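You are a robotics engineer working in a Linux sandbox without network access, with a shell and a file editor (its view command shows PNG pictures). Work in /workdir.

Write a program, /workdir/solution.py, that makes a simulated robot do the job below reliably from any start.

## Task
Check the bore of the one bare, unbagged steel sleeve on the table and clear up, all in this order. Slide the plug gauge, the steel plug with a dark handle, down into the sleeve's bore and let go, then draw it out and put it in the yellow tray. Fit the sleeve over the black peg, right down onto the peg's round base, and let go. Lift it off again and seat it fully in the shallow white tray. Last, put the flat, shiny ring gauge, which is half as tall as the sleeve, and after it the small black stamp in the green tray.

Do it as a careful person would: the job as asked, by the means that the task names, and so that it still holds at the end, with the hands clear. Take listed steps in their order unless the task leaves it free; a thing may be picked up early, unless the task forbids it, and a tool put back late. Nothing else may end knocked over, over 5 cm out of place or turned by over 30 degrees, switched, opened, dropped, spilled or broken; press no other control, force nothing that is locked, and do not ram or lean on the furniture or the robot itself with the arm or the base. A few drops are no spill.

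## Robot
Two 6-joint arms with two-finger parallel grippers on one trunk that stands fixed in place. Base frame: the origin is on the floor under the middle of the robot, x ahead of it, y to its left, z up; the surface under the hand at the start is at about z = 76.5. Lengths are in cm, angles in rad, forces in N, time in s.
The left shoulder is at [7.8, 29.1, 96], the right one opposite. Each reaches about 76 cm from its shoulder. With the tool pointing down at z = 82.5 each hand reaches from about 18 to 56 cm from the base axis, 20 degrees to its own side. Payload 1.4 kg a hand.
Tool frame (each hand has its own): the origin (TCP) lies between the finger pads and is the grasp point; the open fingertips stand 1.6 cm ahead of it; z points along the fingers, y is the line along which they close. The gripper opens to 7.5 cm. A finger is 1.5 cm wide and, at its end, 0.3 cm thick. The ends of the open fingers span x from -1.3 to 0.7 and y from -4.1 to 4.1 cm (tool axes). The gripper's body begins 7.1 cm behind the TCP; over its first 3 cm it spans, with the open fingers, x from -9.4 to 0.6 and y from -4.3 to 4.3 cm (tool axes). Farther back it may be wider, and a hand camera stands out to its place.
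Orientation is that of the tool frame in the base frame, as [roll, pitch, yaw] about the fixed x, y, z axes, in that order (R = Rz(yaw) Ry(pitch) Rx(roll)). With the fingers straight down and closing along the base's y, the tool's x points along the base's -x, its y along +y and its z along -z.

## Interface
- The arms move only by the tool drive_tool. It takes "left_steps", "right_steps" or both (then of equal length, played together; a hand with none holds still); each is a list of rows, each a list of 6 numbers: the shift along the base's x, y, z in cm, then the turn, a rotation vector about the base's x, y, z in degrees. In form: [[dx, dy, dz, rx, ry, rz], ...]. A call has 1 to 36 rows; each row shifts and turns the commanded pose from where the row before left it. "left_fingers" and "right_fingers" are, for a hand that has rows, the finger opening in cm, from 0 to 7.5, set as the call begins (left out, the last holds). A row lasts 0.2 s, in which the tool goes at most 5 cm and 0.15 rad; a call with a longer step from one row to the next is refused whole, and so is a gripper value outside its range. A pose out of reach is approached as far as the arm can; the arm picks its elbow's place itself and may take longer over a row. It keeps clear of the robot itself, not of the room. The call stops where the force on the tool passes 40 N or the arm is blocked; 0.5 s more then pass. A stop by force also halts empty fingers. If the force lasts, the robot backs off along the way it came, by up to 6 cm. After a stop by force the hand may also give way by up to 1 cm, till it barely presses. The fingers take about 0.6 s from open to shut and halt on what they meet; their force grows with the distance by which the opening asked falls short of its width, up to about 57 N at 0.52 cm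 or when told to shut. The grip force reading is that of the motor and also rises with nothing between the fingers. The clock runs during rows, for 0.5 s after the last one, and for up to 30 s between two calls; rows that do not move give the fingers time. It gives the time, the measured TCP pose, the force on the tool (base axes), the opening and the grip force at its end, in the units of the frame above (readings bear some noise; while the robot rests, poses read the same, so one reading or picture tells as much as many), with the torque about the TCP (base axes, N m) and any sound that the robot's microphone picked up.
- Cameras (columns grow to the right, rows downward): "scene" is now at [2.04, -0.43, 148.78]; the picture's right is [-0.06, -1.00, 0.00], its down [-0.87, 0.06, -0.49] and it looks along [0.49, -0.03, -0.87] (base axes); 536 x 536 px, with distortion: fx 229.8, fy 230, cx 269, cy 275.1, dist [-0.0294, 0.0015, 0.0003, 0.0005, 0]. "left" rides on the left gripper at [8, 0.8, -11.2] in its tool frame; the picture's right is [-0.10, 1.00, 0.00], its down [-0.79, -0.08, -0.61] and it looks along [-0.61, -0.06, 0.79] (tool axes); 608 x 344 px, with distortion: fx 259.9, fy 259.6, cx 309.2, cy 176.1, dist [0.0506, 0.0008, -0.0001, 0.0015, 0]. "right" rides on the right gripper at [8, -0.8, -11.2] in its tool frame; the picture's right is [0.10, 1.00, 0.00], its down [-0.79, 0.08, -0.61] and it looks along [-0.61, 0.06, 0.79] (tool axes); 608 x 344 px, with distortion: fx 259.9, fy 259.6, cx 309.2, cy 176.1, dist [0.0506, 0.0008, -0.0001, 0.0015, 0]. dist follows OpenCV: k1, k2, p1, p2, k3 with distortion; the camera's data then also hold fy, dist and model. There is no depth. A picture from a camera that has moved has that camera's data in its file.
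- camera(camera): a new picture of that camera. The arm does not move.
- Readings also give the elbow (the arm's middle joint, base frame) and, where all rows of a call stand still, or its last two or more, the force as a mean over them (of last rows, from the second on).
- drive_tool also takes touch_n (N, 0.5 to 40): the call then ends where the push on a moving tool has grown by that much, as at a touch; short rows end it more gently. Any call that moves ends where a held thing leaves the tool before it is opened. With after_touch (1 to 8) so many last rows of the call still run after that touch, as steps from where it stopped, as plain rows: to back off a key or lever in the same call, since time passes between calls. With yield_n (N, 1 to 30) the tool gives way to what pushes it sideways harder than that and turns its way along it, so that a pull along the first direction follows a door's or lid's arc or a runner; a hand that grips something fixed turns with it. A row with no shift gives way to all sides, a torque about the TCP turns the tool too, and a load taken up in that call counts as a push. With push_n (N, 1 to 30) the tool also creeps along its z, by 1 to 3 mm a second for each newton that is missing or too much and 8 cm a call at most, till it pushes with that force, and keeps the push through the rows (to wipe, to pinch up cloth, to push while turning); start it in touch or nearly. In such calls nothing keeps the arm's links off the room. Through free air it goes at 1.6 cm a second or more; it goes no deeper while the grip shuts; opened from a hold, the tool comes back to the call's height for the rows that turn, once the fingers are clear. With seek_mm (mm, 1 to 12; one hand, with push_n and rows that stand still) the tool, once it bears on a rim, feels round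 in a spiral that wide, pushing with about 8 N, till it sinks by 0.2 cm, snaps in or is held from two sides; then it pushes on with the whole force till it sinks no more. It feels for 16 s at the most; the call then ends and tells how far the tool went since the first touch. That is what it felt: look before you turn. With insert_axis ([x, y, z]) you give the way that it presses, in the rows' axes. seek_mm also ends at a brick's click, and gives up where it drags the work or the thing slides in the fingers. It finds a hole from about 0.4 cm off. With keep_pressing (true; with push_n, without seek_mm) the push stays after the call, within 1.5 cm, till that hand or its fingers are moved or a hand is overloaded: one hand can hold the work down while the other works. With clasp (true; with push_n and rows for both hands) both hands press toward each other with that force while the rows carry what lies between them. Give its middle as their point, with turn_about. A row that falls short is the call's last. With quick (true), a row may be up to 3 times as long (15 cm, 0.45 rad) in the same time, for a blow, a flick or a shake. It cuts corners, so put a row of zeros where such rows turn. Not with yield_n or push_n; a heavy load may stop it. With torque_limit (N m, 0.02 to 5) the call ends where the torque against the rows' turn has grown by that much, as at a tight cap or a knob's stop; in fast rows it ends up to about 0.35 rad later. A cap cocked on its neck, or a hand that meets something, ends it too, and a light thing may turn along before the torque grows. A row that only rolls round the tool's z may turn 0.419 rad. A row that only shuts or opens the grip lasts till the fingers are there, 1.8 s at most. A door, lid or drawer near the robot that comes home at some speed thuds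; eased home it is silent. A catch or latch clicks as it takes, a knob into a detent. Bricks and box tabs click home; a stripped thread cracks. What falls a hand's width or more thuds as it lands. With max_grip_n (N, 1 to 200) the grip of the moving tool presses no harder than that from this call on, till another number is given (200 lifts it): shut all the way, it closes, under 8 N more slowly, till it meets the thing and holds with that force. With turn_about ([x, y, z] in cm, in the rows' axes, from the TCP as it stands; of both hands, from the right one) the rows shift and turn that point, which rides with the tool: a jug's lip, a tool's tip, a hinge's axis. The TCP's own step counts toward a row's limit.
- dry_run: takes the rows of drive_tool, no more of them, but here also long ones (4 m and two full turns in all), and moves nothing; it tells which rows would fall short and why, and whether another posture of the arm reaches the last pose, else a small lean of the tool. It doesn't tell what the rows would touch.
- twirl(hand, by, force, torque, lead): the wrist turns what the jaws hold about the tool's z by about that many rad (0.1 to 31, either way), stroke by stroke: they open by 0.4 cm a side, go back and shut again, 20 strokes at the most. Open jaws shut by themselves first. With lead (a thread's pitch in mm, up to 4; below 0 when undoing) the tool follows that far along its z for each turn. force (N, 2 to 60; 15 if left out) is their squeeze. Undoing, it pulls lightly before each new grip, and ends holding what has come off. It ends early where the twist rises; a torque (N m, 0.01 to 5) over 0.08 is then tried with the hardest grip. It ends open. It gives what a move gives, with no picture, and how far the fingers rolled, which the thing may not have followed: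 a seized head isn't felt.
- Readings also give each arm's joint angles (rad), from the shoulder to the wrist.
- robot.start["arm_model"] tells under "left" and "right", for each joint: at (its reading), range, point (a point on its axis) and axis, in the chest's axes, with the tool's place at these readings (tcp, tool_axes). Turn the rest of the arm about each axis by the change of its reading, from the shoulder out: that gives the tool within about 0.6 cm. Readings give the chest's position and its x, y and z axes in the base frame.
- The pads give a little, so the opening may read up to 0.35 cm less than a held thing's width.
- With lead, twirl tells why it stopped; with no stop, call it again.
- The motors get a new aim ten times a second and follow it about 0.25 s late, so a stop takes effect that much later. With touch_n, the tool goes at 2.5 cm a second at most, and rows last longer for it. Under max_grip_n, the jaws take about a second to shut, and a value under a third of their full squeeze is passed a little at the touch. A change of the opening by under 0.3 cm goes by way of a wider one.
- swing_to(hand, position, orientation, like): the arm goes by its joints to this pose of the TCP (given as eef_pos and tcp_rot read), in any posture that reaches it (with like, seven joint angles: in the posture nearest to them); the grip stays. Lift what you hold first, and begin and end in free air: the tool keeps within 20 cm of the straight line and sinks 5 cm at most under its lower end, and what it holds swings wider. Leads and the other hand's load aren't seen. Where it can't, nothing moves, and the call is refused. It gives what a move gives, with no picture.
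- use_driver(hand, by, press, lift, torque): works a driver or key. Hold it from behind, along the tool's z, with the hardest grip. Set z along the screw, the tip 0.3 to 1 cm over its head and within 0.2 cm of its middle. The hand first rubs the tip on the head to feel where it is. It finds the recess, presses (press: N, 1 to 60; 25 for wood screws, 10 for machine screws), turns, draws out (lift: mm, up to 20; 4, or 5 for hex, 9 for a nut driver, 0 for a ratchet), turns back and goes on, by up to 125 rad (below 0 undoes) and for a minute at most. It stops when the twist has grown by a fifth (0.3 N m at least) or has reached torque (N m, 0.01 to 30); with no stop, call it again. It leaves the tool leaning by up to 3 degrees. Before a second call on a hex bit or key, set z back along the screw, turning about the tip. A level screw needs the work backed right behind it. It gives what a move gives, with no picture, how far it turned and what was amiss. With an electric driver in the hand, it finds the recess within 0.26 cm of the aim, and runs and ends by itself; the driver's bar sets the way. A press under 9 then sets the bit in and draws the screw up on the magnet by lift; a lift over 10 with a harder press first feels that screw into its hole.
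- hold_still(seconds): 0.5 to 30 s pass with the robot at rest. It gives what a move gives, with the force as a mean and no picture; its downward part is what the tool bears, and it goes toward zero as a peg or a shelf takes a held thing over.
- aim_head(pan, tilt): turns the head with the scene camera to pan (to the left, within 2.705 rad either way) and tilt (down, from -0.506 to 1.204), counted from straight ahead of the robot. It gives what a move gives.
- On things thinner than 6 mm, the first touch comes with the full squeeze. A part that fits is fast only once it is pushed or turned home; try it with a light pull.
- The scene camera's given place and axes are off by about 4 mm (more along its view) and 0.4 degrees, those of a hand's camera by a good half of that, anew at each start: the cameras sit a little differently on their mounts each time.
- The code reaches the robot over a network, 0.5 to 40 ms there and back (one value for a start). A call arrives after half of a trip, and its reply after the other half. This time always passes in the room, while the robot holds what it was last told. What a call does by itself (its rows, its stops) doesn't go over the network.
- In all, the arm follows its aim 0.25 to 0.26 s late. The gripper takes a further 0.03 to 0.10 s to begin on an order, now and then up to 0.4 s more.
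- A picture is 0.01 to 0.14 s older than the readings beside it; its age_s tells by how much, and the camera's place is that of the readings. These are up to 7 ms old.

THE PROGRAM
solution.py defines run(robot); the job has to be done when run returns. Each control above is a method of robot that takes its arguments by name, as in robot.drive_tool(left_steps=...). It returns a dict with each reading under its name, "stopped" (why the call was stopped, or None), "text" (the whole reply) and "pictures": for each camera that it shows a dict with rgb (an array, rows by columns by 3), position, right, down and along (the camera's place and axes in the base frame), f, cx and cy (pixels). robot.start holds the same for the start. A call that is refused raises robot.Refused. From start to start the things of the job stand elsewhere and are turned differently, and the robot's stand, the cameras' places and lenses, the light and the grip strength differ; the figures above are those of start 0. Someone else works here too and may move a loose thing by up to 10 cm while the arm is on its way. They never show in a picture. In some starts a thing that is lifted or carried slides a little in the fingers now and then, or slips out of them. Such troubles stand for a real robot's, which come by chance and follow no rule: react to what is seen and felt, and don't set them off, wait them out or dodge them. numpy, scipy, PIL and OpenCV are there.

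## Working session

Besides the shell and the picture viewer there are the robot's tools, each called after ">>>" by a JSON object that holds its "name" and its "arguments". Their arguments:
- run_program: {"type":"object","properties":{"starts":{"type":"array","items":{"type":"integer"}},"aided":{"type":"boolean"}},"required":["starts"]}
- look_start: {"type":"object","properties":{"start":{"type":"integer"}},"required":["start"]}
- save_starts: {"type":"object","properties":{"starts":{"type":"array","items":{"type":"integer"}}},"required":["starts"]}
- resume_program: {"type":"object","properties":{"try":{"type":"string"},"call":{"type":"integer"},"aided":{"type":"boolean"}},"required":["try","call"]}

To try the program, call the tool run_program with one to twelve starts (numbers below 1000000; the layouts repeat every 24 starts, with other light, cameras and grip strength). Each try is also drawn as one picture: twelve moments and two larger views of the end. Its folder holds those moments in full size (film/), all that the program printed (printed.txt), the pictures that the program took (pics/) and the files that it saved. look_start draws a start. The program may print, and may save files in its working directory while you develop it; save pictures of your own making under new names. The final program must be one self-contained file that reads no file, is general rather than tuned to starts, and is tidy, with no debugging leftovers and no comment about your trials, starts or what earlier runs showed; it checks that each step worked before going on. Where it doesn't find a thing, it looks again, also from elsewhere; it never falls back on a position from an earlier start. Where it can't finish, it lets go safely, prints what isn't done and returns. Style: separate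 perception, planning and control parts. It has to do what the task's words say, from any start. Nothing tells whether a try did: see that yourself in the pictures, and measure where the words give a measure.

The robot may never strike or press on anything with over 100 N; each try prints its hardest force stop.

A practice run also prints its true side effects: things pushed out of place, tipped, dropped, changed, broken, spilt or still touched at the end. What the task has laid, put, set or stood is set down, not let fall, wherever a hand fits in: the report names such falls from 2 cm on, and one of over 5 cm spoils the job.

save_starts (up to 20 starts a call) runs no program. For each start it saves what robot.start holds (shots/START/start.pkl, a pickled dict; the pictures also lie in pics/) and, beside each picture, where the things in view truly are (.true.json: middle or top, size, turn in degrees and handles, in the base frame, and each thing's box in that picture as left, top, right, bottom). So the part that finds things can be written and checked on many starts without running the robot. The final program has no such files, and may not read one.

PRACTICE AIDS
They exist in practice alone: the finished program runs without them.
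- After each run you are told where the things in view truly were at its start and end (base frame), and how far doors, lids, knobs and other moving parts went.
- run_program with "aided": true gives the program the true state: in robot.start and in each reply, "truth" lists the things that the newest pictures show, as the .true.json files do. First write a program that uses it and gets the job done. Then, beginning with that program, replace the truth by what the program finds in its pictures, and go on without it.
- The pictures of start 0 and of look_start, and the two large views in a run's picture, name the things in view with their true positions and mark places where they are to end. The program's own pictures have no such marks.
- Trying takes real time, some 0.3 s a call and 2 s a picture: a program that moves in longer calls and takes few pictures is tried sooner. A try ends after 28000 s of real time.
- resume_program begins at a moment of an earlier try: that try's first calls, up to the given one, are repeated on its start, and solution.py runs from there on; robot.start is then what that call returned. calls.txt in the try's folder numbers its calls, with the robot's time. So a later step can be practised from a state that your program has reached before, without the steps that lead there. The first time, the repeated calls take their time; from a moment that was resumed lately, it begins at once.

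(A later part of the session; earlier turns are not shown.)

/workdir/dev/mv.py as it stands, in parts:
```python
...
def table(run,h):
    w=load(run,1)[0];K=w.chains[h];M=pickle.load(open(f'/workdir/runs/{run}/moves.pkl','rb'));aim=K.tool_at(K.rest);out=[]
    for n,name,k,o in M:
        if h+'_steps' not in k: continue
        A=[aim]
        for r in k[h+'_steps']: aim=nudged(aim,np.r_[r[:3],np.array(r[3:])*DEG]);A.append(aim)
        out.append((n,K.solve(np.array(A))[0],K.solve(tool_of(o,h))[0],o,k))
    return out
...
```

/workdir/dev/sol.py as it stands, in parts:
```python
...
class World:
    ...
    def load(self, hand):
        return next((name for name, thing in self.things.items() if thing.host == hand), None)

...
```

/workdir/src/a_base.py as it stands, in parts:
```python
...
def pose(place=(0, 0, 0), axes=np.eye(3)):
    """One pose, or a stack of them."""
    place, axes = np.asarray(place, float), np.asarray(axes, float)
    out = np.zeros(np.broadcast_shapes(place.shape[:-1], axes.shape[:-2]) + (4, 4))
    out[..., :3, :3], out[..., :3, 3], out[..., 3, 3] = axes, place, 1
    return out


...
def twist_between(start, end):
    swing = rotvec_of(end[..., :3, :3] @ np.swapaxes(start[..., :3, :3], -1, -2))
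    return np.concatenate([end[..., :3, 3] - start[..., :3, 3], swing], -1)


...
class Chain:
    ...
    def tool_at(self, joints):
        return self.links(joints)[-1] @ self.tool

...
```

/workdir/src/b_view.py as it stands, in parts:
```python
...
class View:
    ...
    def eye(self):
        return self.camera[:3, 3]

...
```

```bash
cd /workdir; cat dev/build.sh dev/dv.py dev/lk.py dev/mv.py dev/sc5.py dev/sc6.py dev/t5.py; ls runs runs/*|head -80
```

```text
#!/bin/bash
cd /workdir; cat src/[a-z]_*.py > dev/sol.py; [ "$1" = s ] && cp dev/sol.py solution.py; true
import sys;sys.path.insert(0,'/workdir/dev')
import pickle,json,time,numpy as np,cv2
from sol import *
import sol
np.set_printoptions(suppress=True,linewidth=220,precision=2)
NAMES={'bare steel sleeve':'sleeve','plug gauge':'plug','black bore gauge peg':'peg','30 mm ring gauge':'ring','pre-inked inspection stamp':'stamp','yellow sample tray':'yellow tray','green bore-ok tray':'green tray','white to-measure tray':'white tray'}
def truth(things,out=None):
    out={} if out is None else out
    for x in things:
        if x['name'] in NAMES and 'centre' in x: out[NAMES[x['name']]]=standing(x['centre'][0],x['centre'][1],x['yaw']*DEG,x['foot_top_z'][0])
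    return out
def tool_of(o,h): return pose(o[h+'_eef_pos'],Rotation.from_euler('xyz',o[h+'_tcp_rot']).as_matrix())
def draw(view,items,K=2,g=.7):
    im=(255*(view.lens['rgb'][:,:,::-1]/255)**g).astype(np.uint8);im=cv2.resize(im,None,fx=K,fy=K,interpolation=cv2.INTER_CUBIC)
    for c,T,col in items:
        for u in view.project(apply(T,c.points)):
            cv2.circle(im,tuple(np.round(((u+.5)*K-.5)*8).astype(int)),7,col,-1,cv2.LINE_AA,3)
    return im
def overlay(w,view,seen,K=1.4):
    items=[(w.contour(view,n,None),w.place(n),(0,0,255) if n in seen else (255,255,0)) for n in w.things];h=view.source
    if h in HANDS and not w.load(h):
        for side,so in FINGERS.items():
            T=w.tool(h)@pose([0,side*w.opening[h]/2,0]);c=contour_of(view,so,(),T);items.append((c.only(c.points[:,2]>-2),T,(0,255,0)))
    return draw(view,items,K)
def grid(ims,cols,out):
    H=max(i.shape[0] for i in ims);W=max(i.shape[1] for i in ims)
    ims=[cv2.copyMakeBorder(i,0,H-i.shape[0],0,W-i.shape[1],0) for i in ims]
    while len(ims)%cols: ims.append(ims[0]*0)
    cv2.imwrite(out,np.vstack([np.hstack(ims[i:i+cols]) for i in range(0,len(ims),cols)]))
from dv import *
def load(run,i):
    W,src,p,tr=pickle.load(open(f'/workdir/runs/{run}/looks/%03d.pkl'%i,'rb'));p['rgb']=cv2.imdecode(p['rgb'],1)
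    def mk(C,d): o=C.__new__(C);o.__dict__.update(d);return o
    W['things']={k:Thing(**t) for k,t in W['things'].items()};W['estimate']=mk(Estimate,W['estimate']);W['chains']={k:mk(Chain,c) for k,c in W['chains'].items()}
    return mk(World,W),src,p,tr
if __name__=='__main__':
    run=sys.argv[1];K=float(sys.argv[2]);cols=int(sys.argv[3]);ims=[]
    for i in sys.argv[4:]:
        raw=i.endswith('r');i=int(i.rstrip('r'));w,src,p,tr=load(run,i);v,seen=w.observe(src,p);im=draw(v,[],K) if raw else overlay(w,v,seen,K)
        if src!='scene': im=im[:int(230*K),int(100*K):int(510*K)][::-1,::-1].copy()
        cv2.putText(im,str(i),(4,18),0,.6,(255,0,255),2);ims.append(im)
    grid(ims,cols,'/workdir/view/a.png')
from dv import *
from lk import load
def table(run,h):
    w=load(run,1)[0];K=w.chains[h];M=pickle.load(open(f'/workdir/runs/{run}/moves.pkl','rb'));aim=K.tool_at(K.rest);out=[]
    for n,name,k,o in M:
        if h+'_steps' not in k: continue
        A=[aim]
        for r in k[h+'_steps']: aim=nudged(aim,np.r_[r[:3],np.array(r[3:])*DEG]);A.append(aim)
        out.append((n,K.solve(np.array(A))[0],K.solve(tool_of(o,h))[0],o,k))
    return out
if __name__=='__main__':
    T=table(sys.argv[1],sys.argv[2]);f=lambda x:' '.join('%5.1f'%v if abs(v)<99 else '  ***' for v in x*1e3)
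    for a,b in zip(T,T[1:]):
        if int(sys.argv[3])<=b[0]<=int(sys.argv[4]): print('%3d %2d'%(b[0],len(b[1])-1),'daim',f(b[1][-1]-a[1][-1]),'| dq',f(b[2]-a[2]),'| lead',f(b[1][-1]-b[2]),b[3][sys.argv[2]+'_ft_force'])
from dv import *
R={}
for s in range(int(sys.argv[1]),64,2):
    d=pickle.load(open(f'shots/{s}/start.pkl','rb'));T=truth(json.load(open(f'shots/{s}/pics/000_scene.true.json'))['things'])
    for h in HANDS: truth(json.load(open(f'shots/{s}/pics/000_{h}.true.json'))['things'],T)
    w=World(d);v,_=w.observe('scene',d['pictures']['scene'])
    for n in SHAPES:
        w.finds=[];w.search(v,n);F=w.finds;w.things.pop(n,None);tr=None
        if n in T:
            w.put(n,T[n],np.zeros(6));tr=w.score(v,n,None)[1];w.things.pop(n)
        R[s,n]=([(f[0],f[1],min([(apart(f[1],T[k])-(0 if k==n or not SHAPES[k].floor else 5),k) for k in T])) for f in F],T.get(n),tr)
        if SHAPES[n].floor and n in T and n!='white tray': w.put(n,T[n],np.zeros(6))
pickle.dump(R,open(f'dev/sc5_{sys.argv[1]}.pkl','wb'))
from dv import *
R={}
for k in(0,1): R.update(pickle.load(open(f'dev/sc5_{k}.pkl','rb')))
for n in SHAPES:
    tp=[];fp={}
    for (s,m),(F,T,share) in R.items():
        if m!=n: continue
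        if T is not None and share>.8: tp.append((round(float(max([f[0] for f in F if apart(f[1],T)<2],default=0)),2),s))
        for sc,P,(d,k) in F:
            if T is None or apart(P,T)>(8 if SHAPES[n].floor else 2): fp.setdefault(k if d<5 else 'other',[]).append((round(float(sc),2),s,P[:2,3].round().astype(int).tolist()))
    tp.sort();print(n,len(tp),'true low',tp[:5],'median',tp[len(tp)//2][0]);print('    false',{k:sorted(v)[::-1][:2] for k,v in fp.items() if max(v)[0]>.22})
from dv import *
L={}
for s in range(64):
    L.setdefault(s%24,{});truth(json.load(open(f'shots/{s}/pics/000_scene.true.json'))['things'],L[s%24])
    for h in HANDS: truth(json.load(open(f'shots/{s}/pics/000_{h}.true.json'))['things'],L[s%24])
for s in range(24):
    w=World(pickle.load(open(f'shots/{s}/start.pkl','rb')));T=L[s];out=[];t0=time.time()
    for n in T: w.put(n,T[n],np.zeros(6))
    for words,n,g in STEPS:
        if n not in T or g.host not in T: out.append('-');continue
        try:
            p=plan_pick(w,n,g);G=w.place(n)@p.grip;seat,c=best_seat(w,p.hand,n,p.grip,g,p.opening);H=w.place(g.host)@seat@p.grip
            out.append('%s p%.0f h%.0f>%.0f c%.1f'%(p.hand[0],180-lean_of(G)/DEG,np.arctan2(-G[0,1],G[1,1])/DEG,np.arctan2(-H[0,1],H[1,1])/DEG,c));w.put(n,w.place(g.host)@seat,np.zeros(6),g.host)
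        except Trouble as e: out.append('FAIL')
    print(s,' | '.join(out),'%.0fs'%(time.time()-t0))
runs:
003_start0
004_start0
004_start13
004_start4
007_start0
007_start5

runs/003_start0:
calls.txt
film
film.png
log.pkl
pics
printed.txt
solution.py

runs/004_start0:
calls.txt
film
film.png
log.pkl
pics
printed.txt
solution.py

runs/004_start13:
calls.txt
film
film.png
log.pkl
pics
printed.txt
solution.py

runs/004_start4:
calls.txt
film
film.png
log.pkl
pics
printed.txt
solution.py

runs/007_start0:
calls.txt
dev.txt
film
film.png
looks
moves.pkl
pics
printed.txt
solution.py

runs/007_start5:
calls.txt
dev.txt
film
film.png
looks
moves.pkl
pics
printed.txt
solution.py
```

```bash
cd /workdir; cat runs/007_start5/dev.txt | cut -c1-230; cat runs/007_start5/printed.txt | head -20
```

```text
[1]   ! drive_tool None ["left joints allow a turn about the tool's z of: [2.094, -2.269]"]
[2]   ! drive_tool None ["right joints allow a turn about the tool's z of: [2.094, -2.269]"]
[3] look 1 scene d0.00/0.0 
[3] search peg False True [(0.59, [45.1, -7.7, 76.5]), (0.24, [50.8, 37.8, 76.5])]
[3] search yellow tray False True [(0.62, [38.2, -26.2, 76.5]), (0.55, [38.7, -26.1, 76.5])]
[3] search green tray False True [(0.65, [48.5, 31.9, 76.5]), (0.63, [48.5, 32.1, 76.5])]
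[3] search white tray False True [(0.65, [56.9, -6.3, 76.5]), (0.48, [58.3, 70.2, 76.5])]
[3] search stamp False True [(0.58, [29.9, 14.4, 76.5]), (0.37, [32.2, -14.6, 76.5])]
[3] search sleeve False True [(0.55, [30.6, 31.9, 76.5]), (0.54, [28.8, -3.8, 76.5])]
[3] search ring False True [(0.44, [68.5, 6.1, 76.5]), (0.41, [29.9, -3.3, 76.5])]
[3] search plug False True [(0.42, [29.3, -13.2, 76.5]), (0.23, [65.9, -17.3, 76.5])]
[3] plan plug sleeve left pitch 15 heading -60 w 2.10
[4]   ! drive_tool None ["left joints allow a turn about the tool's z of: [2.094, -2.094]"]
[5]   ! drive_tool None ["left joints allow a turn about the tool's z of: [2.094, -2.094]"]
[5]   fingers left 5.10 -> 5.11 0.10 t 26.10
[6] look 2 left d1.57/4.1 peg 0.58/1.0[-0.3 0.3 0.0] yel 0.62/0.4 whi 0.62/0.6 plu 0.48/1.0[-0.3 0.2 -0.0]
[6] plan plug sleeve left pitch 15 heading -60 w 2.10
[7]   ! drive_tool None ["left joints allow a turn about the tool's z of: [2.094, -1.92]"]
[8]   ! drive_tool None ["left joints allow a turn about the tool's z of: [2.094, -1.92]"]
[9]   ! drive_tool None ["left joints allow a turn about the tool's z of: [2.094, -2.094]"]
[10]   ! drive_tool None ["left joints allow a turn about the tool's z of: [2.094, -1.92]"]
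[11]   ! drive_tool None ["left joints allow a turn about the tool's z of: [2.094, -1.92]"]
[12]   ! drive_tool None ["left joints allow a turn about the tool's z of: [2.094, -2.094]"]
[12]   reach 7.08->0.11 (tol 0.20) in 6
[13] look 3 left d0.17/0.3 peg 0.72/0.6[-0.4 0.3 -0.0] yel 0.57/0.3 whi 0.68/0.3 plu 0.58/1.0[-0.3 0.3 -0.0]
[14]   ! drive_tool None ["left joints allow a turn about the tool's z of: [2.094, -1.92]"]
[14]   reach 2.01->0.16 (tol 0.20) in 1
[15] look 4 left d0.05/0.1 peg 0.69/0.6[-0.4 0.3 -0.0] whi 0.66/0.3 plu 0.60/1.0[-0.3 0.3 0.0]
[16]   ! drive_tool None ["left joints allow a turn about the tool's z of: [2.094, -1.92]"]
[16]   fingers left 0.00 -> 2.15 59.40 t 36.70
[17]   ! drive_tool None ["left joints allow a turn about the tool's z of: [2.094, -1.92]"]
[17] lift [-0.05  0.21  0.13  0.01  0.01  0.  ]
[18]   ! drive_tool None ["left joints allow a turn about the tool's z of: [2.094, -1.92]"]
[19]   ! drive_tool None ["left joints allow a turn about the tool's z of: [2.094, -1.92]"]
[20]   ! drive_tool None ["left joints allow a turn about the tool's z of: [2.094, -1.92]"]
[21] look 5 left d0.12/0.5 peg 0.62/1.0[-0.4 0.3 -0.0] yel 0.63/0.4 whi 0.70/0.3 plu 0.48/0.7[-0.3 0.2 0.1 t0/1]
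[22]   ! drive_tool None ["left joints allow a turn about the tool's z of: [3.142, -1.222]"]
[23]   ! drive_tool None ["left joints allow a turn about the tool's z of: [3.142, -1.222]"]
[24] look 6 left d0.56/0.9 gre 0.60/0.5 sta 0.49/0.4[-0.3 0.3 -0.0] rin? 0.08/0.6[37.0 -26.6 -0.0] plu 0.48/0.7[-0.6 0.2 0.7 t2/1]
[24] search sleeve True False [(0.2, [39.5, 26.5, 76.5]), (0.2, [39.2, 26.4, 76.5])]
[25] look 7 scene d0.00/0.0 peg 0.61/1.0[-0.4 0.2 -0.0] yel 0.63/1.0 gre 0.64/0.6 whi 0.64/1.0 sta 0.56/1.0[-0.4 0.3 -0.0] rin 0.42/1.0[37.1 -26.7 -0.0]
[25] search sleeve False True [(0.53, [28.7, -3.8, 76.5]), (0.31, [63.3, 25.3, 76.5])]
[26]   ! drive_tool None ["left joints allow a turn about the tool's z of: [3.142, -1.222]"]
[27]   ! drive_tool None ["left joints allow a turn about the tool's z of: [2.269, -1.92]"]
[28]   ! drive_tool None ["left joints allow a turn about the tool's z of: [2.269, -1.92]"]
[29] look 8 left d1.00/1.8 peg 0.56/0.6[-0.2 0.1 0.0] whi 0.54/0.7 rin 0.35/0.3[37.5 -26.4 -0.0] plu 0.32/0.8[-0.1 1.1 1.1 t1/1]
[29] search sleeve True False [(0.05, [20.9, -5.5, 76.5]), (0.04, [24.3, -6.1, 76.5])]
[30] look 9 scene d0.00/0.0 yel 0.62/1.0 whi 0.58/0.3 rin 0.41/1.0[37.5 -26.4 -0.0] plu? 0.06/0.3[-0.0 1.1 1.1 t1/1] sle 0.46/0.4[-0.3 0.2 0.1]
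[31]   ! drive_tool None ["left joints allow a turn about the tool's z of: [2.094, -2.094]"]
[32] look 10 left d0.49/1.0 peg 0.64/1.0[-0.3 0.0 0.0] whi 0.65/0.8 plu 0.34/0.8[-0.4 0.9 1.1 t1/0] sle 0.64/0.3[-0.3 0.2 0.1]
[33]   ! drive_tool None ["left joints allow a turn about the tool's z of: [2.094, -2.094]"]
[34]   ! drive_tool None ["left joints allow a turn about the tool's z of: [2.094, -2.094]"]
[35]   ! drive_tool None ["left joints allow a turn about the tool's z of: [2.094, -2.094]"]
[36]   ! drive_tool None ["left joints allow a turn about the tool's z of: [2.094, -2.094]"]
[37]   ! drive_tool None ["left joints allow a turn about the tool's z of: [2.094, -2.094]"]
[38]   ! drive_tool None ["left joints allow a turn about the tool's z of: [2.094, -2.094]"]
[39]   ! drive_tool None ["left joints allow a turn about the tool's z of: [2.094, -2.094]"]
[39]   reach 0.18->0.17 (tol 0.05) in 6
[40] look 11 left d0.34/0.2 peg 0.64/1.0[-0.4 0.1 0.0] whi 0.65/0.6 plu 0.34/0.8[-0.5 0.9 1.1 t2/1] sle 0.51/0.6[-0.2 0.2 0.0]
[41]   ! drive_tool None ["left joints allow a turn about the tool's z of: [2.094, -2.094]"]
[42]   ! drive_tool None ["left joints allow a turn about the tool's z of: [2.094, -2.094]"]
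[43]   ! drive_tool None ["left joints allow a turn about the tool's z of: [2.094, -2.094]"]
[44]   ! drive_tool None ["left joints allow a turn about the tool's z of: [2.094, -2.094]"]
[45]   ! drive_tool None ["left joints allow a turn about the tool's z of: [2.094, -2.094]"]
[46]   ! drive_tool None ["left joints allow a turn about the tool's z of: [2.094, -2.094]"]
[46]   reach 0.34->0.26 (tol 0.05) in 6
[47] look 12 left d0.05/0.0 peg 0.63/1.0[-0.4 0.1 0.0] whi 0.66/0.6 plu 0.38/0.8[-0.4 0.8 1.1 t2/1] sle 0.53/0.6[-0.2 0.2 0.0]
[48]   ! drive_tool None ["left joints allow a turn about the tool's z of: [2.094, -2.094]"]
[49]   ! drive_tool None ["left joints allow a turn about the tool's z of: [2.094, -2.094]"]
[50]   ! drive_tool None ["left joints allow a turn about the tool's z of: [2.094, -2.094]"]
[51]   ! drive_tool None ["left joints allow a turn about the tool's z of: [2.094, -2.094]"]
[52]   ! drive_tool None ["left joints allow a turn about the tool's z of: [2.094, -2.094]"]
[52]   reach 0.22->0.04 (tol 0.05) in 5
[53] look 13 left d0.05/0.1 peg 0.64/1.0[-0.4 0.1 0.0] whi 0.64/0.6 plu 0.36/0.8[-0.4 0.7 1.0 t1/0] sle 0.54/0.6[-0.2 0.2 0.0]
[54]   ! drive_tool None ["left joints allow a turn about the tool's z of: [2.094, -2.094]"]
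[55]   ! drive_tool None ["left joints allow a turn about the tool's z of: [2.094, -2.094]"]
[56]   ! drive_tool None ["left joints allow a turn about the tool's z of: [2.094, -2.094]"]
[57]   ! drive_tool None ["left joints allow a turn about the tool's z of: [2.094, -2.094]"]
[58]   ! drive_tool None ["left joints allow a turn about the tool's z of: [2.094, -2.094]"]
[59]   ! drive_tool None ["left joints allow a turn about the tool's z of: [2.094, -2.094]"]
[59]   reach 0.15->0.18 (tol 0.05) in 6
[60] look 14 left d0.05/0.2 peg 0.64/1.0[-0.4 0.1 0.0] whi 0.66/0.6 plu 0.39/0.8[-0.4 0.7 0.9 t1/0] sle 0.54/0.6[-0.2 0.2 0.0]
[61]   ! drive_tool None ["left joints allow a turn about the tool's z of: [2.094, -2.094]"]
[62]   ! drive_tool None ["left joints allow a turn about the tool's z of: [2.094, -2.094]"]
[63]   ! drive_tool None ["left joints allow a turn about the tool's z of: [2.094, -2.094]"]
[64]   ! drive_tool None ["left joints allow a turn about the tool's z of: [2.094, -2.094]"]
[65]   ! drive_tool None ["left joints allow a turn about the tool's z of: [2.094, -2.094]"]
[66]   ! drive_tool None ["left joints allow a turn about the tool's z of: [2.094, -2.094]"]
[66]   reach 1.67->0.29 (tol 0.05) in 6
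[67] look 15 left d0.15/0.2 peg 0.65/1.0[-0.4 0.1 0.0] whi 0.70/0.6 plu 0.37/0.6[-0.4 0.7 0.7 t1/0] sle 0.53/0.7[-0.2 0.2 0.0]
[68]   ! drive_tool None ["left joints allow a turn about the tool's z of: [2.094, -2.094]"]
[69]   ! drive_tool None ["left joints allow a turn about the tool's z of: [2.094, -2.094]"]
[70]   ! drive_tool None ["left joints allow a turn about the tool's z of: [2.094, -2.094]"]
[71]   ! drive_tool None ["left joints allow a turn about the tool's z of: [2.094, -2.094]"]
[72]   ! drive_tool None ["left joints allow a turn about the tool's z of: [2.094, -2.094]"]
[73]   ! drive_tool None ["left joints allow a turn about the tool's z of: [2.094, -2.094]"]
[73]   reach 0.39->0.31 (tol 0.05) in 6
[74] look 16 left d0.11/0.0 peg 0.65/1.0[-0.4 0.1 0.0] whi 0.68/0.6 plu 0.40/0.6[-0.4 0.6 0.5 t1/0] sle 0.53/0.7[-0.2 0.2 0.0]
[75]   ! drive_tool None ["left joints allow a turn about the tool's z of: [2.094, -2.094]"]
[76]   ! drive_tool None ["left joints allow a turn about the tool's z of: [2.094, -2.094]"]
[77]   ! drive_tool None ["left joints allow a turn about the tool's z of: [2.094, -2.094]"]
[78]   ! drive_tool None ["left joints allow a turn about the tool's z of: [2.094, -2.094]"]
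[79]   ! drive_tool None ["left joints allow a turn about the tool's z of: [2.094, -2.094]"]
[80]   ! drive_tool None ["left joints allow a turn about the tool's z of: [2.094, -2.094]"]
[80]   reach 0.42->0.17 (tol 0.05) in 6
[81] look 17 left d0.17/0.2 peg 0.65/1.0[-0.4 0.1 0.0] whi 0.70/0.6 plu 0.52/0.6[-0.3 0.5 0.4 t1/1] sle 0.55/0.7[-0.3 0.3 0.0]
[82]   ! drive_tool None ["left joints allow a turn about the tool's z of: [2.094, -2.094]"]
[83]   ! drive_tool None ["left joints allow a turn about the tool's z of: [2.094, -2.094]"]
[84]   ! drive_tool None ["left joints allow a turn about the tool's z of: [2.094, -2.094]"]
[85]   ! drive_tool None ["left joints allow a turn about the tool's z of: [2.094, -2.094]"]
[86]   ! drive_tool None ["left joints allow a turn about the tool's z of: [2.094, -2.094]"]
[87]   ! drive_tool None ["left joints allow a turn about the tool's z of: [2.094, -2.094]"]
[87]   reach 0.49->0.92 (tol 0.05) in 6
[88] look 18 left d0.16/0.9 peg 0.65/1.0[-0.3 0.0 0.1] whi 0.71/0.6 plu 0.55/0.5[-0.2 0.2 0.5 t2/2] sle 0.47/0.7[0.1 -0.2 -0.1]
[89]   ! drive_tool None ["left joints allow a turn about the tool's z of: [2.094, -2.094]"]
[89] press 1.50 1.80
[90]   ! drive_tool None ["left joints allow a turn about the tool's z of: [2.094, -2.094]"]
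[90] press 1.00 1.66
[91]   ! drive_tool None ["left joints allow a turn about the tool's z of: [2.094, -2.094]"]
[91] press 0.50 1.58
[92]   ! drive_tool None ["left joints allow a turn about the tool's z of: [2.094, -2.094]"]
[92] press -0.00 1.40
[93] look 19 left d0.19/0.4 peg 0.65/1.0[-0.3 -0.0 0.1] whi 0.71/0.5 plu 0.54/0.5[-0.2 0.1 0.4 t1/0] sle 0.49/0.7[0.0 -0.2 0.0]
[93] PRINT slide the plug gauge into the sleeve: the plug does not go down on the sleeve
[93] end 129.50 17.39
slide the plug gauge into the sleeve: the plug does not go down on the sleeve
```

View /workdir/start0/pics/000_scene.png

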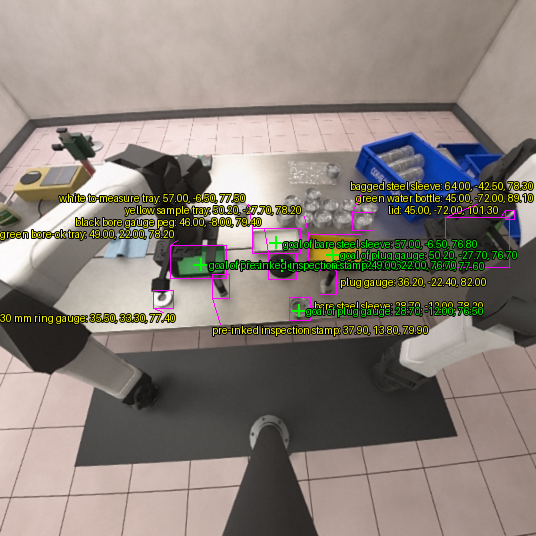

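```bash
cd /workdir; dev/build.sh; OMP_NUM_THREADS=1 python dev/mv.py 007_start5 left 1 93 | cut -c1-170
```

```text
  4 29 daim   ***   ***   ***   ***  20.3  39.7 | dq   ***   ***   ***   ***  17.9  39.5 | lead   3.4  12.4  -6.2  -7.8   0.2   1.1 [-2.8, 4.3, -1.3]
  5  2 daim   0.0   0.0   0.0   0.0   0.0   0.0 | dq   0.0   1.2  -2.0   0.9   0.5   1.9 | lead   3.4  11.2  -4.2  -8.6  -0.4  -0.9 [-3.3, 6.2, -1.5]
  7  8 daim  12.0   ***  72.0   *** -50.7  13.7 | dq  14.4   ***  60.5   *** -45.0  12.1 | lead   1.0   3.4   7.3  -5.1  -6.1   0.6 [1.2, -2.5, 0.5]
  8  2 daim  -5.6 -22.1   3.5   7.6  12.9  -0.5 | dq  -2.5  -1.3   3.5   3.1   7.2   1.5 | lead  -2.0 -17.4   7.4  -0.6  -0.4  -1.3 [3.3, -6.1, 0.0]
  9  2 daim   0.2  -7.8   0.1  -0.4 -13.5  -6.4 | dq  -0.5  -2.0   1.1   2.7  -6.2  -3.3 | lead  -1.3 -23.1   6.3  -3.7  -7.7  -4.4 [0.8, -1.6, -1.2]
 10  2 daim   3.2  -5.8 -10.0  -4.8  11.9   7.8 | dq  -0.2 -15.0   3.3  -9.4  -1.1  -0.5 | lead   2.1 -13.9  -7.0   0.8   5.2   3.9 [-0.5, 1.3, -1.2]
 11  2 daim   0.9  22.2  -4.4  11.0   3.4   1.9 | dq   1.9   1.0 -12.6  13.7   4.8   2.8 | lead   1.1   7.4   1.3  -1.9   3.7   3.0 [0.3, 0.0, 0.4]
 12  2 daim  -4.2   8.3  18.2 -12.2 -11.1  -7.3 | dq  -2.4   5.2  10.5  -8.6  -2.0  -5.0 | lead  -0.8  10.4   9.0  -5.5  -5.3   0.6 [2.8, -5.3, 2.5]
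 14  4 daim  -1.6  17.6  50.3 -67.5  -1.5  12.4 | dq   0.7  15.8  49.2 -65.4  -1.2   8.3 | lead  -3.1  12.2  10.1  -7.7  -5.6   4.7 [-0.4, -0.9, 1.8]
 16  2 daim   0.0   0.0   0.0   0.0   0.0   0.0 | dq  -0.2  -1.3   5.0  -5.8   1.3   3.5 | lead  -2.9  13.5   5.1  -1.8  -6.9   1.2 [0.2, -0.6, 0.9]
 17  7 daim   0.0 -27.0 -30.7  37.4  -0.0   0.0 | dq  -1.3  -0.1  -6.0  16.1  -0.3   0.9 | lead  -1.6 -13.4 -19.6  19.5  -6.6   0.3 [-2.5, 2.8, -3.6]
 18  8 daim   3.0 -28.0 -64.5  82.6   0.3  -2.9 | dq  -1.1  -1.5 -64.8   ***  -5.1  -2.3 | lead   2.5 -39.9 -19.3  -3.1  -1.1  -0.3 [-1.2, 1.0, -6.3]
 19  4 daim   2.4 -26.5   0.3 -27.4   9.6   7.8 | dq   2.9 -24.5  -4.0 -19.3   9.1   6.6 | lead   2.0 -41.9 -15.0 -11.2  -0.7   0.9 [2.6, -4.0, -5.4]
 20  4 daim  -0.5 -16.5 -93.7   *** -13.3 -11.6 | dq   1.1 -25.1 -70.9  96.9  -6.9  -5.6 | lead   0.4 -33.2 -37.8   1.6  -7.0  -5.1 [0.0, 0.1, -6.8]
 22 25 daim   ***   ***   ***   ***   ***   *** | dq   ***   ***   ***   ***   ***   *** | lead  -2.5  -5.7  -9.4 -23.7   4.2   6.1 [2.4, -1.1, -2.6]
 23  2 daim  -1.9  40.1  19.8 -21.4   0.8   4.4 | dq   2.7  37.6  19.0 -26.7   2.1  14.5 | lead  -7.1  -3.2  -8.6 -18.5   3.0  -3.9 [-1.4, 0.5, -2.9]
 26  2 daim   0.0 -38.1 -72.9  92.7   0.0   0.0 | dq   0.8 -22.3 -61.9  85.9   1.9   2.0 | lead  -7.8 -18.9 -19.6 -11.6   1.1  -5.9 [-1.0, 0.3, -6.0]
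 27 21 daim   ***   ***   *** -83.7   ***   *** | dq   ***   ***   *** -74.7   ***   *** | lead   0.4  -8.1 -16.4 -20.6  -3.8  -6.7 [-2.2, 4.8, -5.3]
 28  3 daim   5.7  23.1  68.0 -84.1  13.3  10.5 | dq   4.9  21.6  52.7 -80.7   8.5   2.6 | lead   1.2  -6.6  -1.1 -24.0   1.0   1.3 [0.3, 0.4, -2.0]
 31  3 daim  11.3  37.9 -66.6  41.4 -30.3 -93.7 | dq  10.5  36.3 -47.9  23.1 -24.7 -87.9 | lead   1.9  -5.0 -19.8  -5.7  -4.6  -4.5 [-1.7, 4.6, -5.0]
 33  7 daim -11.4   ***   ***  78.1  -4.3 -22.8 | dq  -7.3   ***   ***  71.5  -2.5 -24.2 | lead  -2.2  -6.1 -24.1   0.9  -6.4  -3.1 [-3.1, 4.5, -4.5]
 34  2 daim  -0.9   2.5  13.2  -9.3  -1.8   7.8 | dq  -0.6   0.9   1.9  -1.7  -4.6   1.3 | lead  -2.5  -4.5 -12.7  -6.7  -3.7   3.4 [-0.4, 0.9, -2.7]
 35  2 daim  -0.3   1.6   1.4  -2.8  12.3   0.1 | dq  -1.2   4.4  -0.1   0.5   5.9   2.7 | lead  -1.6  -7.3 -11.3 -10.0   2.7   0.8 [-2.6, 3.1, -3.6]
 36  2 daim   3.2 -15.8   1.4  -3.3 -12.8  -6.4 | dq   0.8   0.3  -1.9   0.9  -8.8  -6.0 | lead   0.8 -23.4  -8.0 -14.2  -1.2   0.3 [0.0, 0.3, -3.9]
 37  2 daim   0.1  -3.1   3.3  -4.2  15.2   9.8 | dq   0.9  -2.1   1.6  -1.9  10.1   3.8 | lead  -0.0 -24.4  -6.3 -16.5   3.9   6.3 [2.0, -3.8, -2.9]
 38  2 daim  -3.2  -1.0   1.7  -2.3 -14.1  -0.4 | dq  -1.4   0.8  -0.4  -2.3  -8.0   3.4 | lead  -1.8 -26.3  -4.1 -16.6  -2.2   2.4 [0.5, -2.3, -3.7]
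 39  2 daim   0.6  -1.8   2.1  -0.0  13.1  -6.4 | dq   0.2   1.2   3.5  -4.7   6.8  -0.8 | lead  -1.4 -29.3  -5.5 -11.9   4.2  -3.2 [2.0, -4.0, -3.7]
 41  2 daim  -7.0 -10.3   9.5 -12.0 -12.1  -8.1 | dq  -4.2  -2.2   7.2  -9.7  -7.4 -10.6 | lead  -4.2 -37.4  -3.2 -14.2  -0.5  -0.6 [3.2, -5.4, -4.7]
 42  2 daim  -2.4  -8.2   2.3   7.1  14.6   9.0 | dq  -4.3  -9.7   6.9   0.6   5.3   4.5 | lead  -2.4 -36.0  -7.7  -7.7   8.7   3.9 [2.6, -2.9, -4.6]
 43  2 daim   5.1  14.5 -14.6   1.7  -0.4  -8.3 | dq   4.2   1.7  -2.2   2.3   7.1   0.1 | lead  -1.4 -23.2 -20.1  -8.2   1.2  -4.6 [-1.6, 2.3, -6.2]
 44  2 daim  -5.5  -0.3  -2.4  -0.5  -9.6  -2.1 | dq  -4.2  -0.5  -5.6   1.2  -2.2  -0.1 | lead  -2.7 -23.0 -16.9  -9.9  -6.2  -6.5 [-0.1, -0.1, -5.2]
 45  2 daim   5.1   0.2  13.2  -4.8  -5.3  -1.9 | dq   4.6  -1.4   6.5  -8.8  -7.8  -2.3 | lead  -2.2 -21.4 -10.1  -5.9  -3.7  -6.2 [1.9, -2.2, -3.3]
 46  2 daim  -5.9   1.6 -13.2  11.9  12.1   0.3 | dq  -4.4   1.7  -5.0  16.4   3.4  -6.3 | lead  -3.7 -21.4 -18.3 -10.4   4.9   0.4 [-2.9, 4.3, -5.0]
 48  2 daim   4.9 -17.7  17.6 -19.0   0.5   6.7 | dq   2.4  -3.8   6.2 -16.7   2.9   4.3 | lead  -1.2 -35.3  -7.0 -12.8   2.6   2.7 [4.0, -3.6, -3.9]
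 49  2 daim  -3.9  -0.9   1.3   7.3  -9.1   2.3 | dq  -2.3  -1.1   2.1  -1.0  -5.6   4.5 | lead  -2.8 -35.2  -7.8  -4.5  -0.9   0.6 [2.4, -3.7, -4.0]
 50  2 daim   4.8   0.1 -10.8   3.5  13.3  -8.6 | dq   2.5  -0.3  -2.3  14.5   6.8  -1.5 | lead  -0.5 -34.8 -16.2 -15.5   5.5  -6.5 [0.4, 1.4, -6.2]
 51  2 daim  -4.1   0.5  11.5 -15.8 -12.7  -0.6 | dq  -1.5   0.4  -0.9 -16.2  -5.4  -6.1 | lead  -3.1 -34.7  -3.8 -15.1  -1.8  -1.0 [2.4, -4.5, -4.1]
 52  2 daim   3.8   0.0   2.4  10.0  11.9  11.8 | dq   0.1  -2.8   7.4   0.3   2.7   4.8 | lead   0.7 -31.8  -8.8  -5.4   7.4   6.0 [2.5, -3.6, -3.2]
 54  2 daim   2.9  -6.8   0.6   2.2  -9.1  -0.4 | dq   2.9  -5.0   1.6  -0.6   0.2   0.9 | lead   0.7 -33.6  -9.8  -2.6  -1.8   4.8 [2.1, -3.1, -4.0]
 55  2 daim   0.0  14.6 -10.9   2.8   0.4   0.3 | dq  -1.1   2.1  -2.8   9.7  -3.1  -1.2 | lead   1.8 -21.1 -17.9  -9.5   1.7   6.2 [-1.3, 1.9, -5.9]
 56  2 daim   1.2  -0.5  11.8 -11.7   9.6   1.5 | dq   2.1  -1.0   1.9  -5.3  11.8   5.9 | lead   0.9 -20.6  -8.0 -15.9  -0.5   1.8 [1.7, -2.7, -2.2]
 57  2 daim  -4.1   0.5  -0.1  -1.6 -17.9 -10.8 | dq  -2.3   0.0   2.7  -4.5 -11.4  -4.1 | lead  -1.0 -20.1 -10.9 -13.1  -7.0  -4.9 [0.9, -1.9, -2.8]
 58  2 daim   4.5   0.4 -10.0   7.7  12.7  -0.3 | dq   1.0   0.4  -1.9   7.6   0.3  -5.7 | lead   2.5 -20.2 -19.0 -13.0   5.3   0.5 [-1.1, 1.8, -5.3]
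 59  2 daim   0.3  -0.0  -0.9  -9.5   2.7   6.4 | dq   1.3  -0.5  -1.5  -9.2   3.6   6.1 | lead   1.5 -19.7 -18.4 -13.3   4.4   0.8 [0.2, 0.6, -3.9]
 61  4 daim   0.3  18.8  50.8 -55.4 -11.1  -7.0 | dq   1.0   7.2  38.5 -52.5  -5.4  -3.7 | lead   0.9  -8.1  -6.1 -16.2  -1.2  -2.5 [1.6, -0.6, -1.3]
 62  2 daim   0.2  11.6   2.4  -3.0  13.6   9.5 | dq   0.7   1.8   4.5  -4.5   3.9   5.4 | lead   0.3   1.7  -8.2 -14.7   8.5   1.6 [-1.6, 2.5, -0.4]
 63  2 daim  -0.5   9.8 -12.1   6.3   0.1  -8.7 | dq  -0.8   5.1  -8.4   7.5  -1.7  -5.6 | lead   0.7   6.4 -11.8 -15.9  10.3  -1.6 [-2.1, 2.4, -0.7]
 64  2 daim   0.3   4.7  16.3 -10.8   1.9   9.7 | dq   1.0   1.1  -0.6   0.4   1.6   4.7 | lead  -0.0  10.0   5.1 -27.1  10.6   3.4 [2.4, -1.8, 3.7]
 65  2 daim  -1.3   3.6   7.0  -6.3   0.3  -7.9 | dq   0.1  -1.2   2.9  -2.6   0.7  -0.8 | lead  -1.4  14.8   9.2 -30.8  10.2  -3.7 [-0.2, 0.6, 3.2]
 66  2 daim  -0.8   4.8   4.1  -3.7  -0.4  -0.6 | dq  -2.6   0.9  -0.1  -0.7  -2.2  -0.5 | lead   0.4  18.8  13.4 -33.8  11.9  -3.7 [-1.6, 2.9, 3.9]
 68  2 daim  -0.2 -16.4  15.3  -7.8  -8.7  -1.4 | dq   0.1  -9.2  13.7 -13.4  -1.8  -4.6 | lead   0.1  11.5  15.0 -28.1   5.0  -0.6 [2.0, -3.1, 4.4]
 69  2 daim  -0.3  18.8   1.6  10.5  12.3   9.5 | dq   1.9   1.2   1.2  -0.5   2.3   3.7 | lead  -2.1  29.1  15.3 -17.1  15.0   5.2 [0.9, -1.2, 6.7]
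 70  2 daim  -2.2   4.6   0.3   6.2   0.4  -0.6 | dq  -2.7   0.6  -0.6   1.0   0.1   0.3 | lead  -1.7  33.1  16.2 -11.9  15.2   4.4 [-2.4, 3.8, 5.7]
 71  2 daim   0.5   4.0   0.9   5.2   0.2  -6.4 | dq   1.4   0.1   0.3  -0.4  -0.2  -0.6 | lead  -2.6  37.1  16.9  -6.4  15.7  -1.4 [-1.8, 3.3, 6.7]
 72  2 daim  -0.9   3.9   0.6   5.5   0.5  -0.3 | dq  -0.7   1.9  -3.3   3.3   0.5   1.2 | lead  -2.8  39.1  20.8  -4.2  15.7  -3.0 [-1.5, 1.2, 6.9]
 73  2 daim  -0.2   2.0   3.9   2.2  -0.0  -1.5 | dq  -1.1   0.4   0.2  -0.6  -0.3  -1.0 | lead  -2.0  40.6  24.5  -1.3  16.0  -3.4 [-1.2, 0.4, 8.4]
 75  2 daim  -1.6 -22.3  15.0  -5.8 -10.7  -1.1 | dq   1.2  -4.9   6.6  -5.6  -2.0   0.2 | lead  -4.8  23.3  32.9  -1.5   7.3  -4.7 [2.4, -2.6, 7.1]
 76  2 daim  -2.0  -4.3   8.4   9.4  10.5  -1.3 | dq  -1.1  -9.9  16.8 -15.0   1.1   0.9 | lead  -5.8  29.0  24.5  22.8  16.7  -7.0 [1.1, -3.4, 7.4]
 77  2 daim  -0.9  18.6 -18.4  19.6  -0.2  -2.2 | dq  -1.1   5.0  -6.7   6.8  -1.6  -2.1 | lead  -5.6  42.6  12.8  35.6  18.1  -7.2 [-3.2, 3.1, 6.4]
 78  2 daim   0.2   0.6  -1.7  12.7   1.4  -0.2 | dq  -0.0   3.7  -6.7   7.0   0.1  -0.1 | lead  -5.3  39.5  17.8  41.3  19.3  -7.3 [-0.7, 0.8, 5.4]
 79  2 daim   0.2 -16.1  15.0   5.7   1.3  -0.1 | dq   0.1  -3.0   3.7  -2.7  -0.0   0.1 | lead  -5.2  26.4  29.0  49.7  20.6  -7.5 [1.5, -3.9, 6.8]
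 80  2 daim   0.1  -0.0   1.3   8.4   1.3  -0.3 | dq  -0.9  -2.7   5.1  -0.4  -0.2  -0.9 | lead  -4.2  29.1  25.2  58.5  22.2  -6.9 [-1.6, 0.7, 4.4]
 82  2 daim  -2.5  -4.5 -13.1  18.9 -10.8  -0.8 | dq   0.7  -1.6   0.8   0.8   0.2   0.7 | lead  -7.4  26.2  11.4  76.6  11.2  -8.4 [-1.7, 0.9, 2.9]
 83  2 daim  -1.8  -0.3  -3.9  18.1  -1.4  -0.9 | dq  -3.9  18.3  -3.8  34.7  -3.2  -2.2 | lead  -5.2   7.6  11.3  60.0  13.0  -7.1 [-1.2, -0.6, 0.6]
 84  3 daim   5.3 -18.5  -0.1 -21.4  11.4   7.7 | dq   2.5  -2.9   1.7  -5.0   5.1   4.4 | lead  -2.5  -8.0   9.6  43.6  19.4  -3.7 [3.3, -5.9, -0.4]
 85  3 daim  -0.4 -15.6  -1.7 -11.6 -12.9  -9.4 | dq  -0.6  -2.8   2.9  -2.9  -3.6  -5.3 | lead  -2.3 -20.8   4.9  35.0  10.2  -7.8 [3.3, -5.6, -2.4]
 86  3 daim   0.2 -12.9  -4.7  -8.7   0.4   8.7 | dq   1.0  -0.7   0.8  -1.2   1.1   3.9 | lead  -3.2 -33.0  -0.6  27.6   9.5  -3.0 [2.0, -3.6, -5.0]
 87  3 daim  -3.2 -12.1  -5.5  -7.4  -0.7  -8.0 | dq  -1.6  -2.0   0.4   2.7   1.0  -3.4 | lead  -4.8 -43.1  -6.5  17.5   7.7  -7.6 [2.2, -3.4, -7.5]
 89  3 daim   7.5 -17.3  62.2 -74.5  15.4  -3.3 | dq   4.3 -30.0  58.0 -58.1   4.3  -2.3 | lead  -1.6 -30.4  -2.3   1.1  18.8  -8.6 [1.6, -3.4, -3.9]
 90  7 daim  -0.0  20.6   9.8 -17.4   0.0  -0.0 | dq  -0.4  -1.6   8.7  -9.1   1.8  -0.3 | lead  -1.3  -8.2  -1.1  -7.2  16.9  -8.3 [-0.1, 0.8, -2.8]
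 91  9 daim   0.3   7.9   9.4 -17.4  -0.4   0.0 | dq   1.9   0.6   2.6  -3.2   1.3   0.9 | lead  -2.9  -0.8   5.7 -21.4  15.3  -9.2 [-0.1, -0.7, -0.2]
 92 10 daim  -3.5   8.2   9.1 -17.3  -9.2   0.0 | dq  -1.6  -1.0   9.5 -13.5  -0.3  -0.5 | lead  -4.8   8.4   5.3 -25.2   6.4  -8.7 [0.9, -0.4, 1.0]
```

```bash
cd /workdir; cat > dev/k1.py <<'E'
from mv import *
def jac(K,q):
    T=K.tool_at(q+1e-5*np.eye(7,6,-1));return twist_between(T[0],T[1:])/1e-5   # 6 joints x (cm, rad)
for run,h in [('007_start5','left'),('007_start0','right'),('007_start0','left')]:
    T=table(run,h);K=load(run,1)[0].chains[h];L=[];Q=[]
    for n,A,q,o,k in T:
        J=jac(K,q);tau=J[:,:3]@o[h+'_ft_force']/100+J[:,3:]@o[h+'_wrist_torque'];L.append(A[-1]-q);Q.append(tau)
    L=np.array(L);Q=np.array(Q)
    if len(L)<8: continue
    for j in range(6):
        p=np.polyfit(L[:,j],Q[:,j],1);r=Q[:,j]-np.polyval(p,L[:,j]);print(run,h,j,'k %.1f off %.2f res %.3f (%.1f mrad)'%(p[0],p[1],r.std(),1e3*r.std()/abs(p[0])),len(L))
E
OMP_NUM_THREADS=1 python dev/k1.py; python - <<'E'
import json
t=json.load(open('/workdir/shots/0/pics/000_scene.true.json'))
print([x for x in t['things'] if 'plug' in x['name'] or 'bare' in x['name']])
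E
sed -n 1,12p runs/007_start5/calls.txt | cut -c1-200
```

```text
007_start5 left 0 k -30.1 off -0.02 res 0.210 (7.0 mrad) 73
007_start5 left 1 k -59.6 off -0.02 res 0.867 (14.5 mrad) 73
007_start5 left 2 k -86.3 off -0.05 res 0.839 (9.7 mrad) 73
007_start5 left 3 k -6.5 off -0.13 res 0.817 (126.2 mrad) 73
007_start5 left 4 k -10.6 off -0.01 res 0.102 (9.7 mrad) 73
007_start5 left 5 k -4.7 off 0.01 res 0.049 (10.4 mrad) 73
[{'name': 'plug gauge', 'centre': [36.2, -22.4, 82.0], 'size': [4.6, 4.6, 11.0], 'yaw': 127.0, 'tilt': 0, 'foot_top_z': [76.5, 87.5], 'box': [319, 270, 336, 294]}, {'name': 'bare steel sleeve', 'centre': [28.7, -12.0, 78.2], 'size': [6.8, 6.8, 3.5], 'yaw': 18.0, 'tilt': 0, 'foot_top_z': [76.5, 80.0], 'box': [289, 297, 310, 320]}]
1 4.0 s drive_tool
2 7.9 s drive_tool
3 7.9 s camera
4 25.0 s drive_tool
5 26.1 s drive_tool
6 26.1 s camera
7 28.9 s drive_tool
8 29.9 s drive_tool
9 30.8 s drive_tool
10 31.7 s drive_tool
11 32.6 s drive_tool
12 33.7 s drive_tool
```

```bash
cd /workdir; cat > dev/k1.py <<'E'
from mv import *
def jac(K,q):
    T=K.tool_at(q+1e-5*np.eye(7,6,-1));return twist_between(T[0],T[1:])/1e-5   # 6 joints x (cm, rad)
for run,h in [('007_start5','left'),('007_start0','right'),('007_start0','left')]:
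    T=table(run,h);K=load(run,1)[0].chains[h];X=[];Y=[]
    for n,A,q,o,k in T:
        J=jac(K,q)*[.01,.01,.01,1,1,1];X.append(-np.linalg.inv(J)*(A[-1]-q));Y.append(np.r_[o[h+'_ft_force'],o[h+'_wrist_torque']])
    X=np.array(X);Y=np.array(Y)
    if len(X)<8: continue
    for sl in (slice(0,3),slice(3,6)):
        k=np.linalg.lstsq(X[:,sl].reshape(-1,6),Y[:,sl].ravel(),rcond=None)[0];print(run,h,k,(Y[:,sl]-X[:,sl]@k).std(0),Y[:,sl].std(0))
    print(np.c_[Y[:,3:],(X@[80,80,80,10,10,10])[:,3:]][::6])
E
OMP_NUM_THREADS=1 python dev/k1.py
```

```text
007_start5 left [ 15.54  54.86  52.88  -1.3  -17.93  -5.87] [1.27 1.91 1.4 ] [1.91 2.92 4.19]
007_start5 left [-13.16  -1.55   1.49   1.93   6.52   4.24] [0.04 0.04 0.03] [0.07 0.08 0.04]
[[-0.06  0.02  0.02 -0.14  0.35  0.01]
 [-0.01 -0.03  0.01 -0.03  0.13 -0.06]
 [-0.09 -0.03  0.01  0.32  0.29 -0.01]
 [-0.02 -0.01  0.03 -0.62 -0.42  0.1 ]
 [-0.05  0.    0.04  0.78  0.54 -0.03]
 [-0.04  0.01 -0.05 -0.49 -0.35  0.05]
 [-0.1   0.    0.01  0.63  0.48  0.03]
 [ 0.    0.03  0.03  0.34  0.1   0.06]
 [ 0.06  0.25 -0.08  0.23  0.28 -0.08]
 [-0.03  0.2  -0.04 -0.4  -0.2  -0.02]
 [-0.1   0.12  0.06 -1.06 -0.69  0.05]
 [-0.13 -0.02  0.03  1.16  0.8   0.01]
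 [ 0.09  0.11  0.01  0.42  0.14  0.07]]
```

```bash
cd /workdir; cat > dev/k2.py <<'E'
from mv import *
def jac(K,q,off=(0,0,0)):
    T=K.tool_at(q+1e-5*np.eye(7,6,-1))@pose(off);return twist_between(T[0],T[1:])/1e-5
T=table('007_start5','left');K=load('007_start5',1)[0].chains['left']
print(K.points,K.axes,K.tool,K.ranges)
for n,A,q,o,k in T:
    if n in (14,20,22,23,26,27,31,33,50):
        R=K.tool_at(q);off=R[:3,:3].T@[0,0,-4.5];J=jac(K,q,off);print(n,q,'lever',J[:,2],'sag/3.7N',1e3*3.7*J[:,2]/100/[80,80,80,10,10,10],'lead',1e3*(A[-1]-q))
E
OMP_NUM_THREADS=1 python dev/k2.py
```

```text
[[  6.    30.    91.91]
 [  7.94  29.52  96.  ]
 [ 12.73  28.35 121.93]
 [ 36.72  22.48 127.09]
 [ 40.63  21.53 119.74]
 [ 36.83  22.47 116.17]] [[ 0.    0.   -1.  ]
 [ 0.24  0.97  0.  ]
 [ 0.24  0.97  0.  ]
 [ 0.24  0.97  0.  ]
 [ 0.97 -0.24  0.01]
 [-0.01 -0.    1.  ]] [[ -1.    -0.     0.01  32.57]
 [ -0.     1.     0.    22.48]
 [ -0.01   0.    -1.   103.02]
 [  0.     0.     0.     1.  ]] [[-2.58  3.02]
 [-1.54  2.06]
 [ 0.03  3.05]
 [-1.54  1.54]
 [ 0.03  3.11]
 [-2.06  2.06]]
14 [1.08 0.86 1.17 0.79 1.54 0.05] lever [  0.   -48.06 -28.08  -3.45  -0.67   0.19] sag/3.7N [  0.   -22.23 -12.99 -12.76  -2.46   0.71] lead [-3.13 12.22 10.14 -7.69 -5.61  4.7 ]
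20 [1.09 0.81 1.03 0.98 1.54 0.06] lever [ -0.   -47.71 -28.68  -3.45  -0.71   0.2 ] sag/3.7N [ -0.   -22.07 -13.26 -12.78  -2.62   0.75] lead [  0.42 -33.21 -37.83   1.65  -7.04  -5.1 ]
22 [ 0.1  -0.37  2.44  0.77  1.72  0.74] lever [ -0.   -18.78 -28.2   -3.86  -0.38   0.38] sag/3.7N [ -0.    -8.68 -13.04 -14.3   -1.42   1.4 ] lead [ -2.5   -5.7   -9.37 -23.67   4.25   6.15]
23 [ 0.1  -0.33  2.46  0.75  1.73  0.75] lever [  0.   -18.61 -27.11  -3.18  -0.4    0.3 ] sag/3.7N [  0.    -8.61 -12.54 -11.78  -1.48   1.12] lead [ -7.05  -3.22  -8.6  -18.45   2.99  -3.93]
26 [ 0.1  -0.35  2.4   0.83  1.73  0.76] lever [  0.   -18.61 -27.66  -3.15  -0.37   0.29] sag/3.7N [  0.    -8.61 -12.79 -11.65  -1.38   1.09] lead [ -7.83 -18.95 -19.61 -11.64   1.08  -5.88]
27 [0.99 0.25 1.83 0.76 1.56 0.09] lever [  0.   -33.97 -27.48  -3.13  -0.54   0.16] sag/3.7N [  0.   -15.71 -12.71 -11.57  -2.     0.6 ] lead [  0.4   -8.13 -16.38 -20.6   -3.75  -6.67]
31 [1.01 0.31 1.83 0.7  1.54 0.  ] lever [  0.   -34.83 -26.88  -2.99  -0.44   0.12] sag/3.7N [  0.   -16.11 -12.43 -11.05  -1.63   0.43] lead [  1.94  -4.96 -19.81  -5.7   -4.55  -4.53]
33 [ 1.    0.52  1.56  0.77  1.54 -0.02] lever [  0.   -40.26 -27.19  -2.83  -0.38   0.1 ] sag/3.7N [  0.   -18.62 -12.58 -10.46  -1.4    0.35] lead [ -2.15  -6.08 -24.08   0.93  -6.41  -3.09]
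50 [ 0.99  0.51  1.57  0.76  1.55 -0.02] lever [  0.   -40.03 -27.19  -2.88  -0.3    0.07] sag/3.7N [  0.   -18.51 -12.58 -10.65  -1.11   0.27] lead [ -0.5  -34.76 -16.24 -15.52   5.52  -6.48]
```

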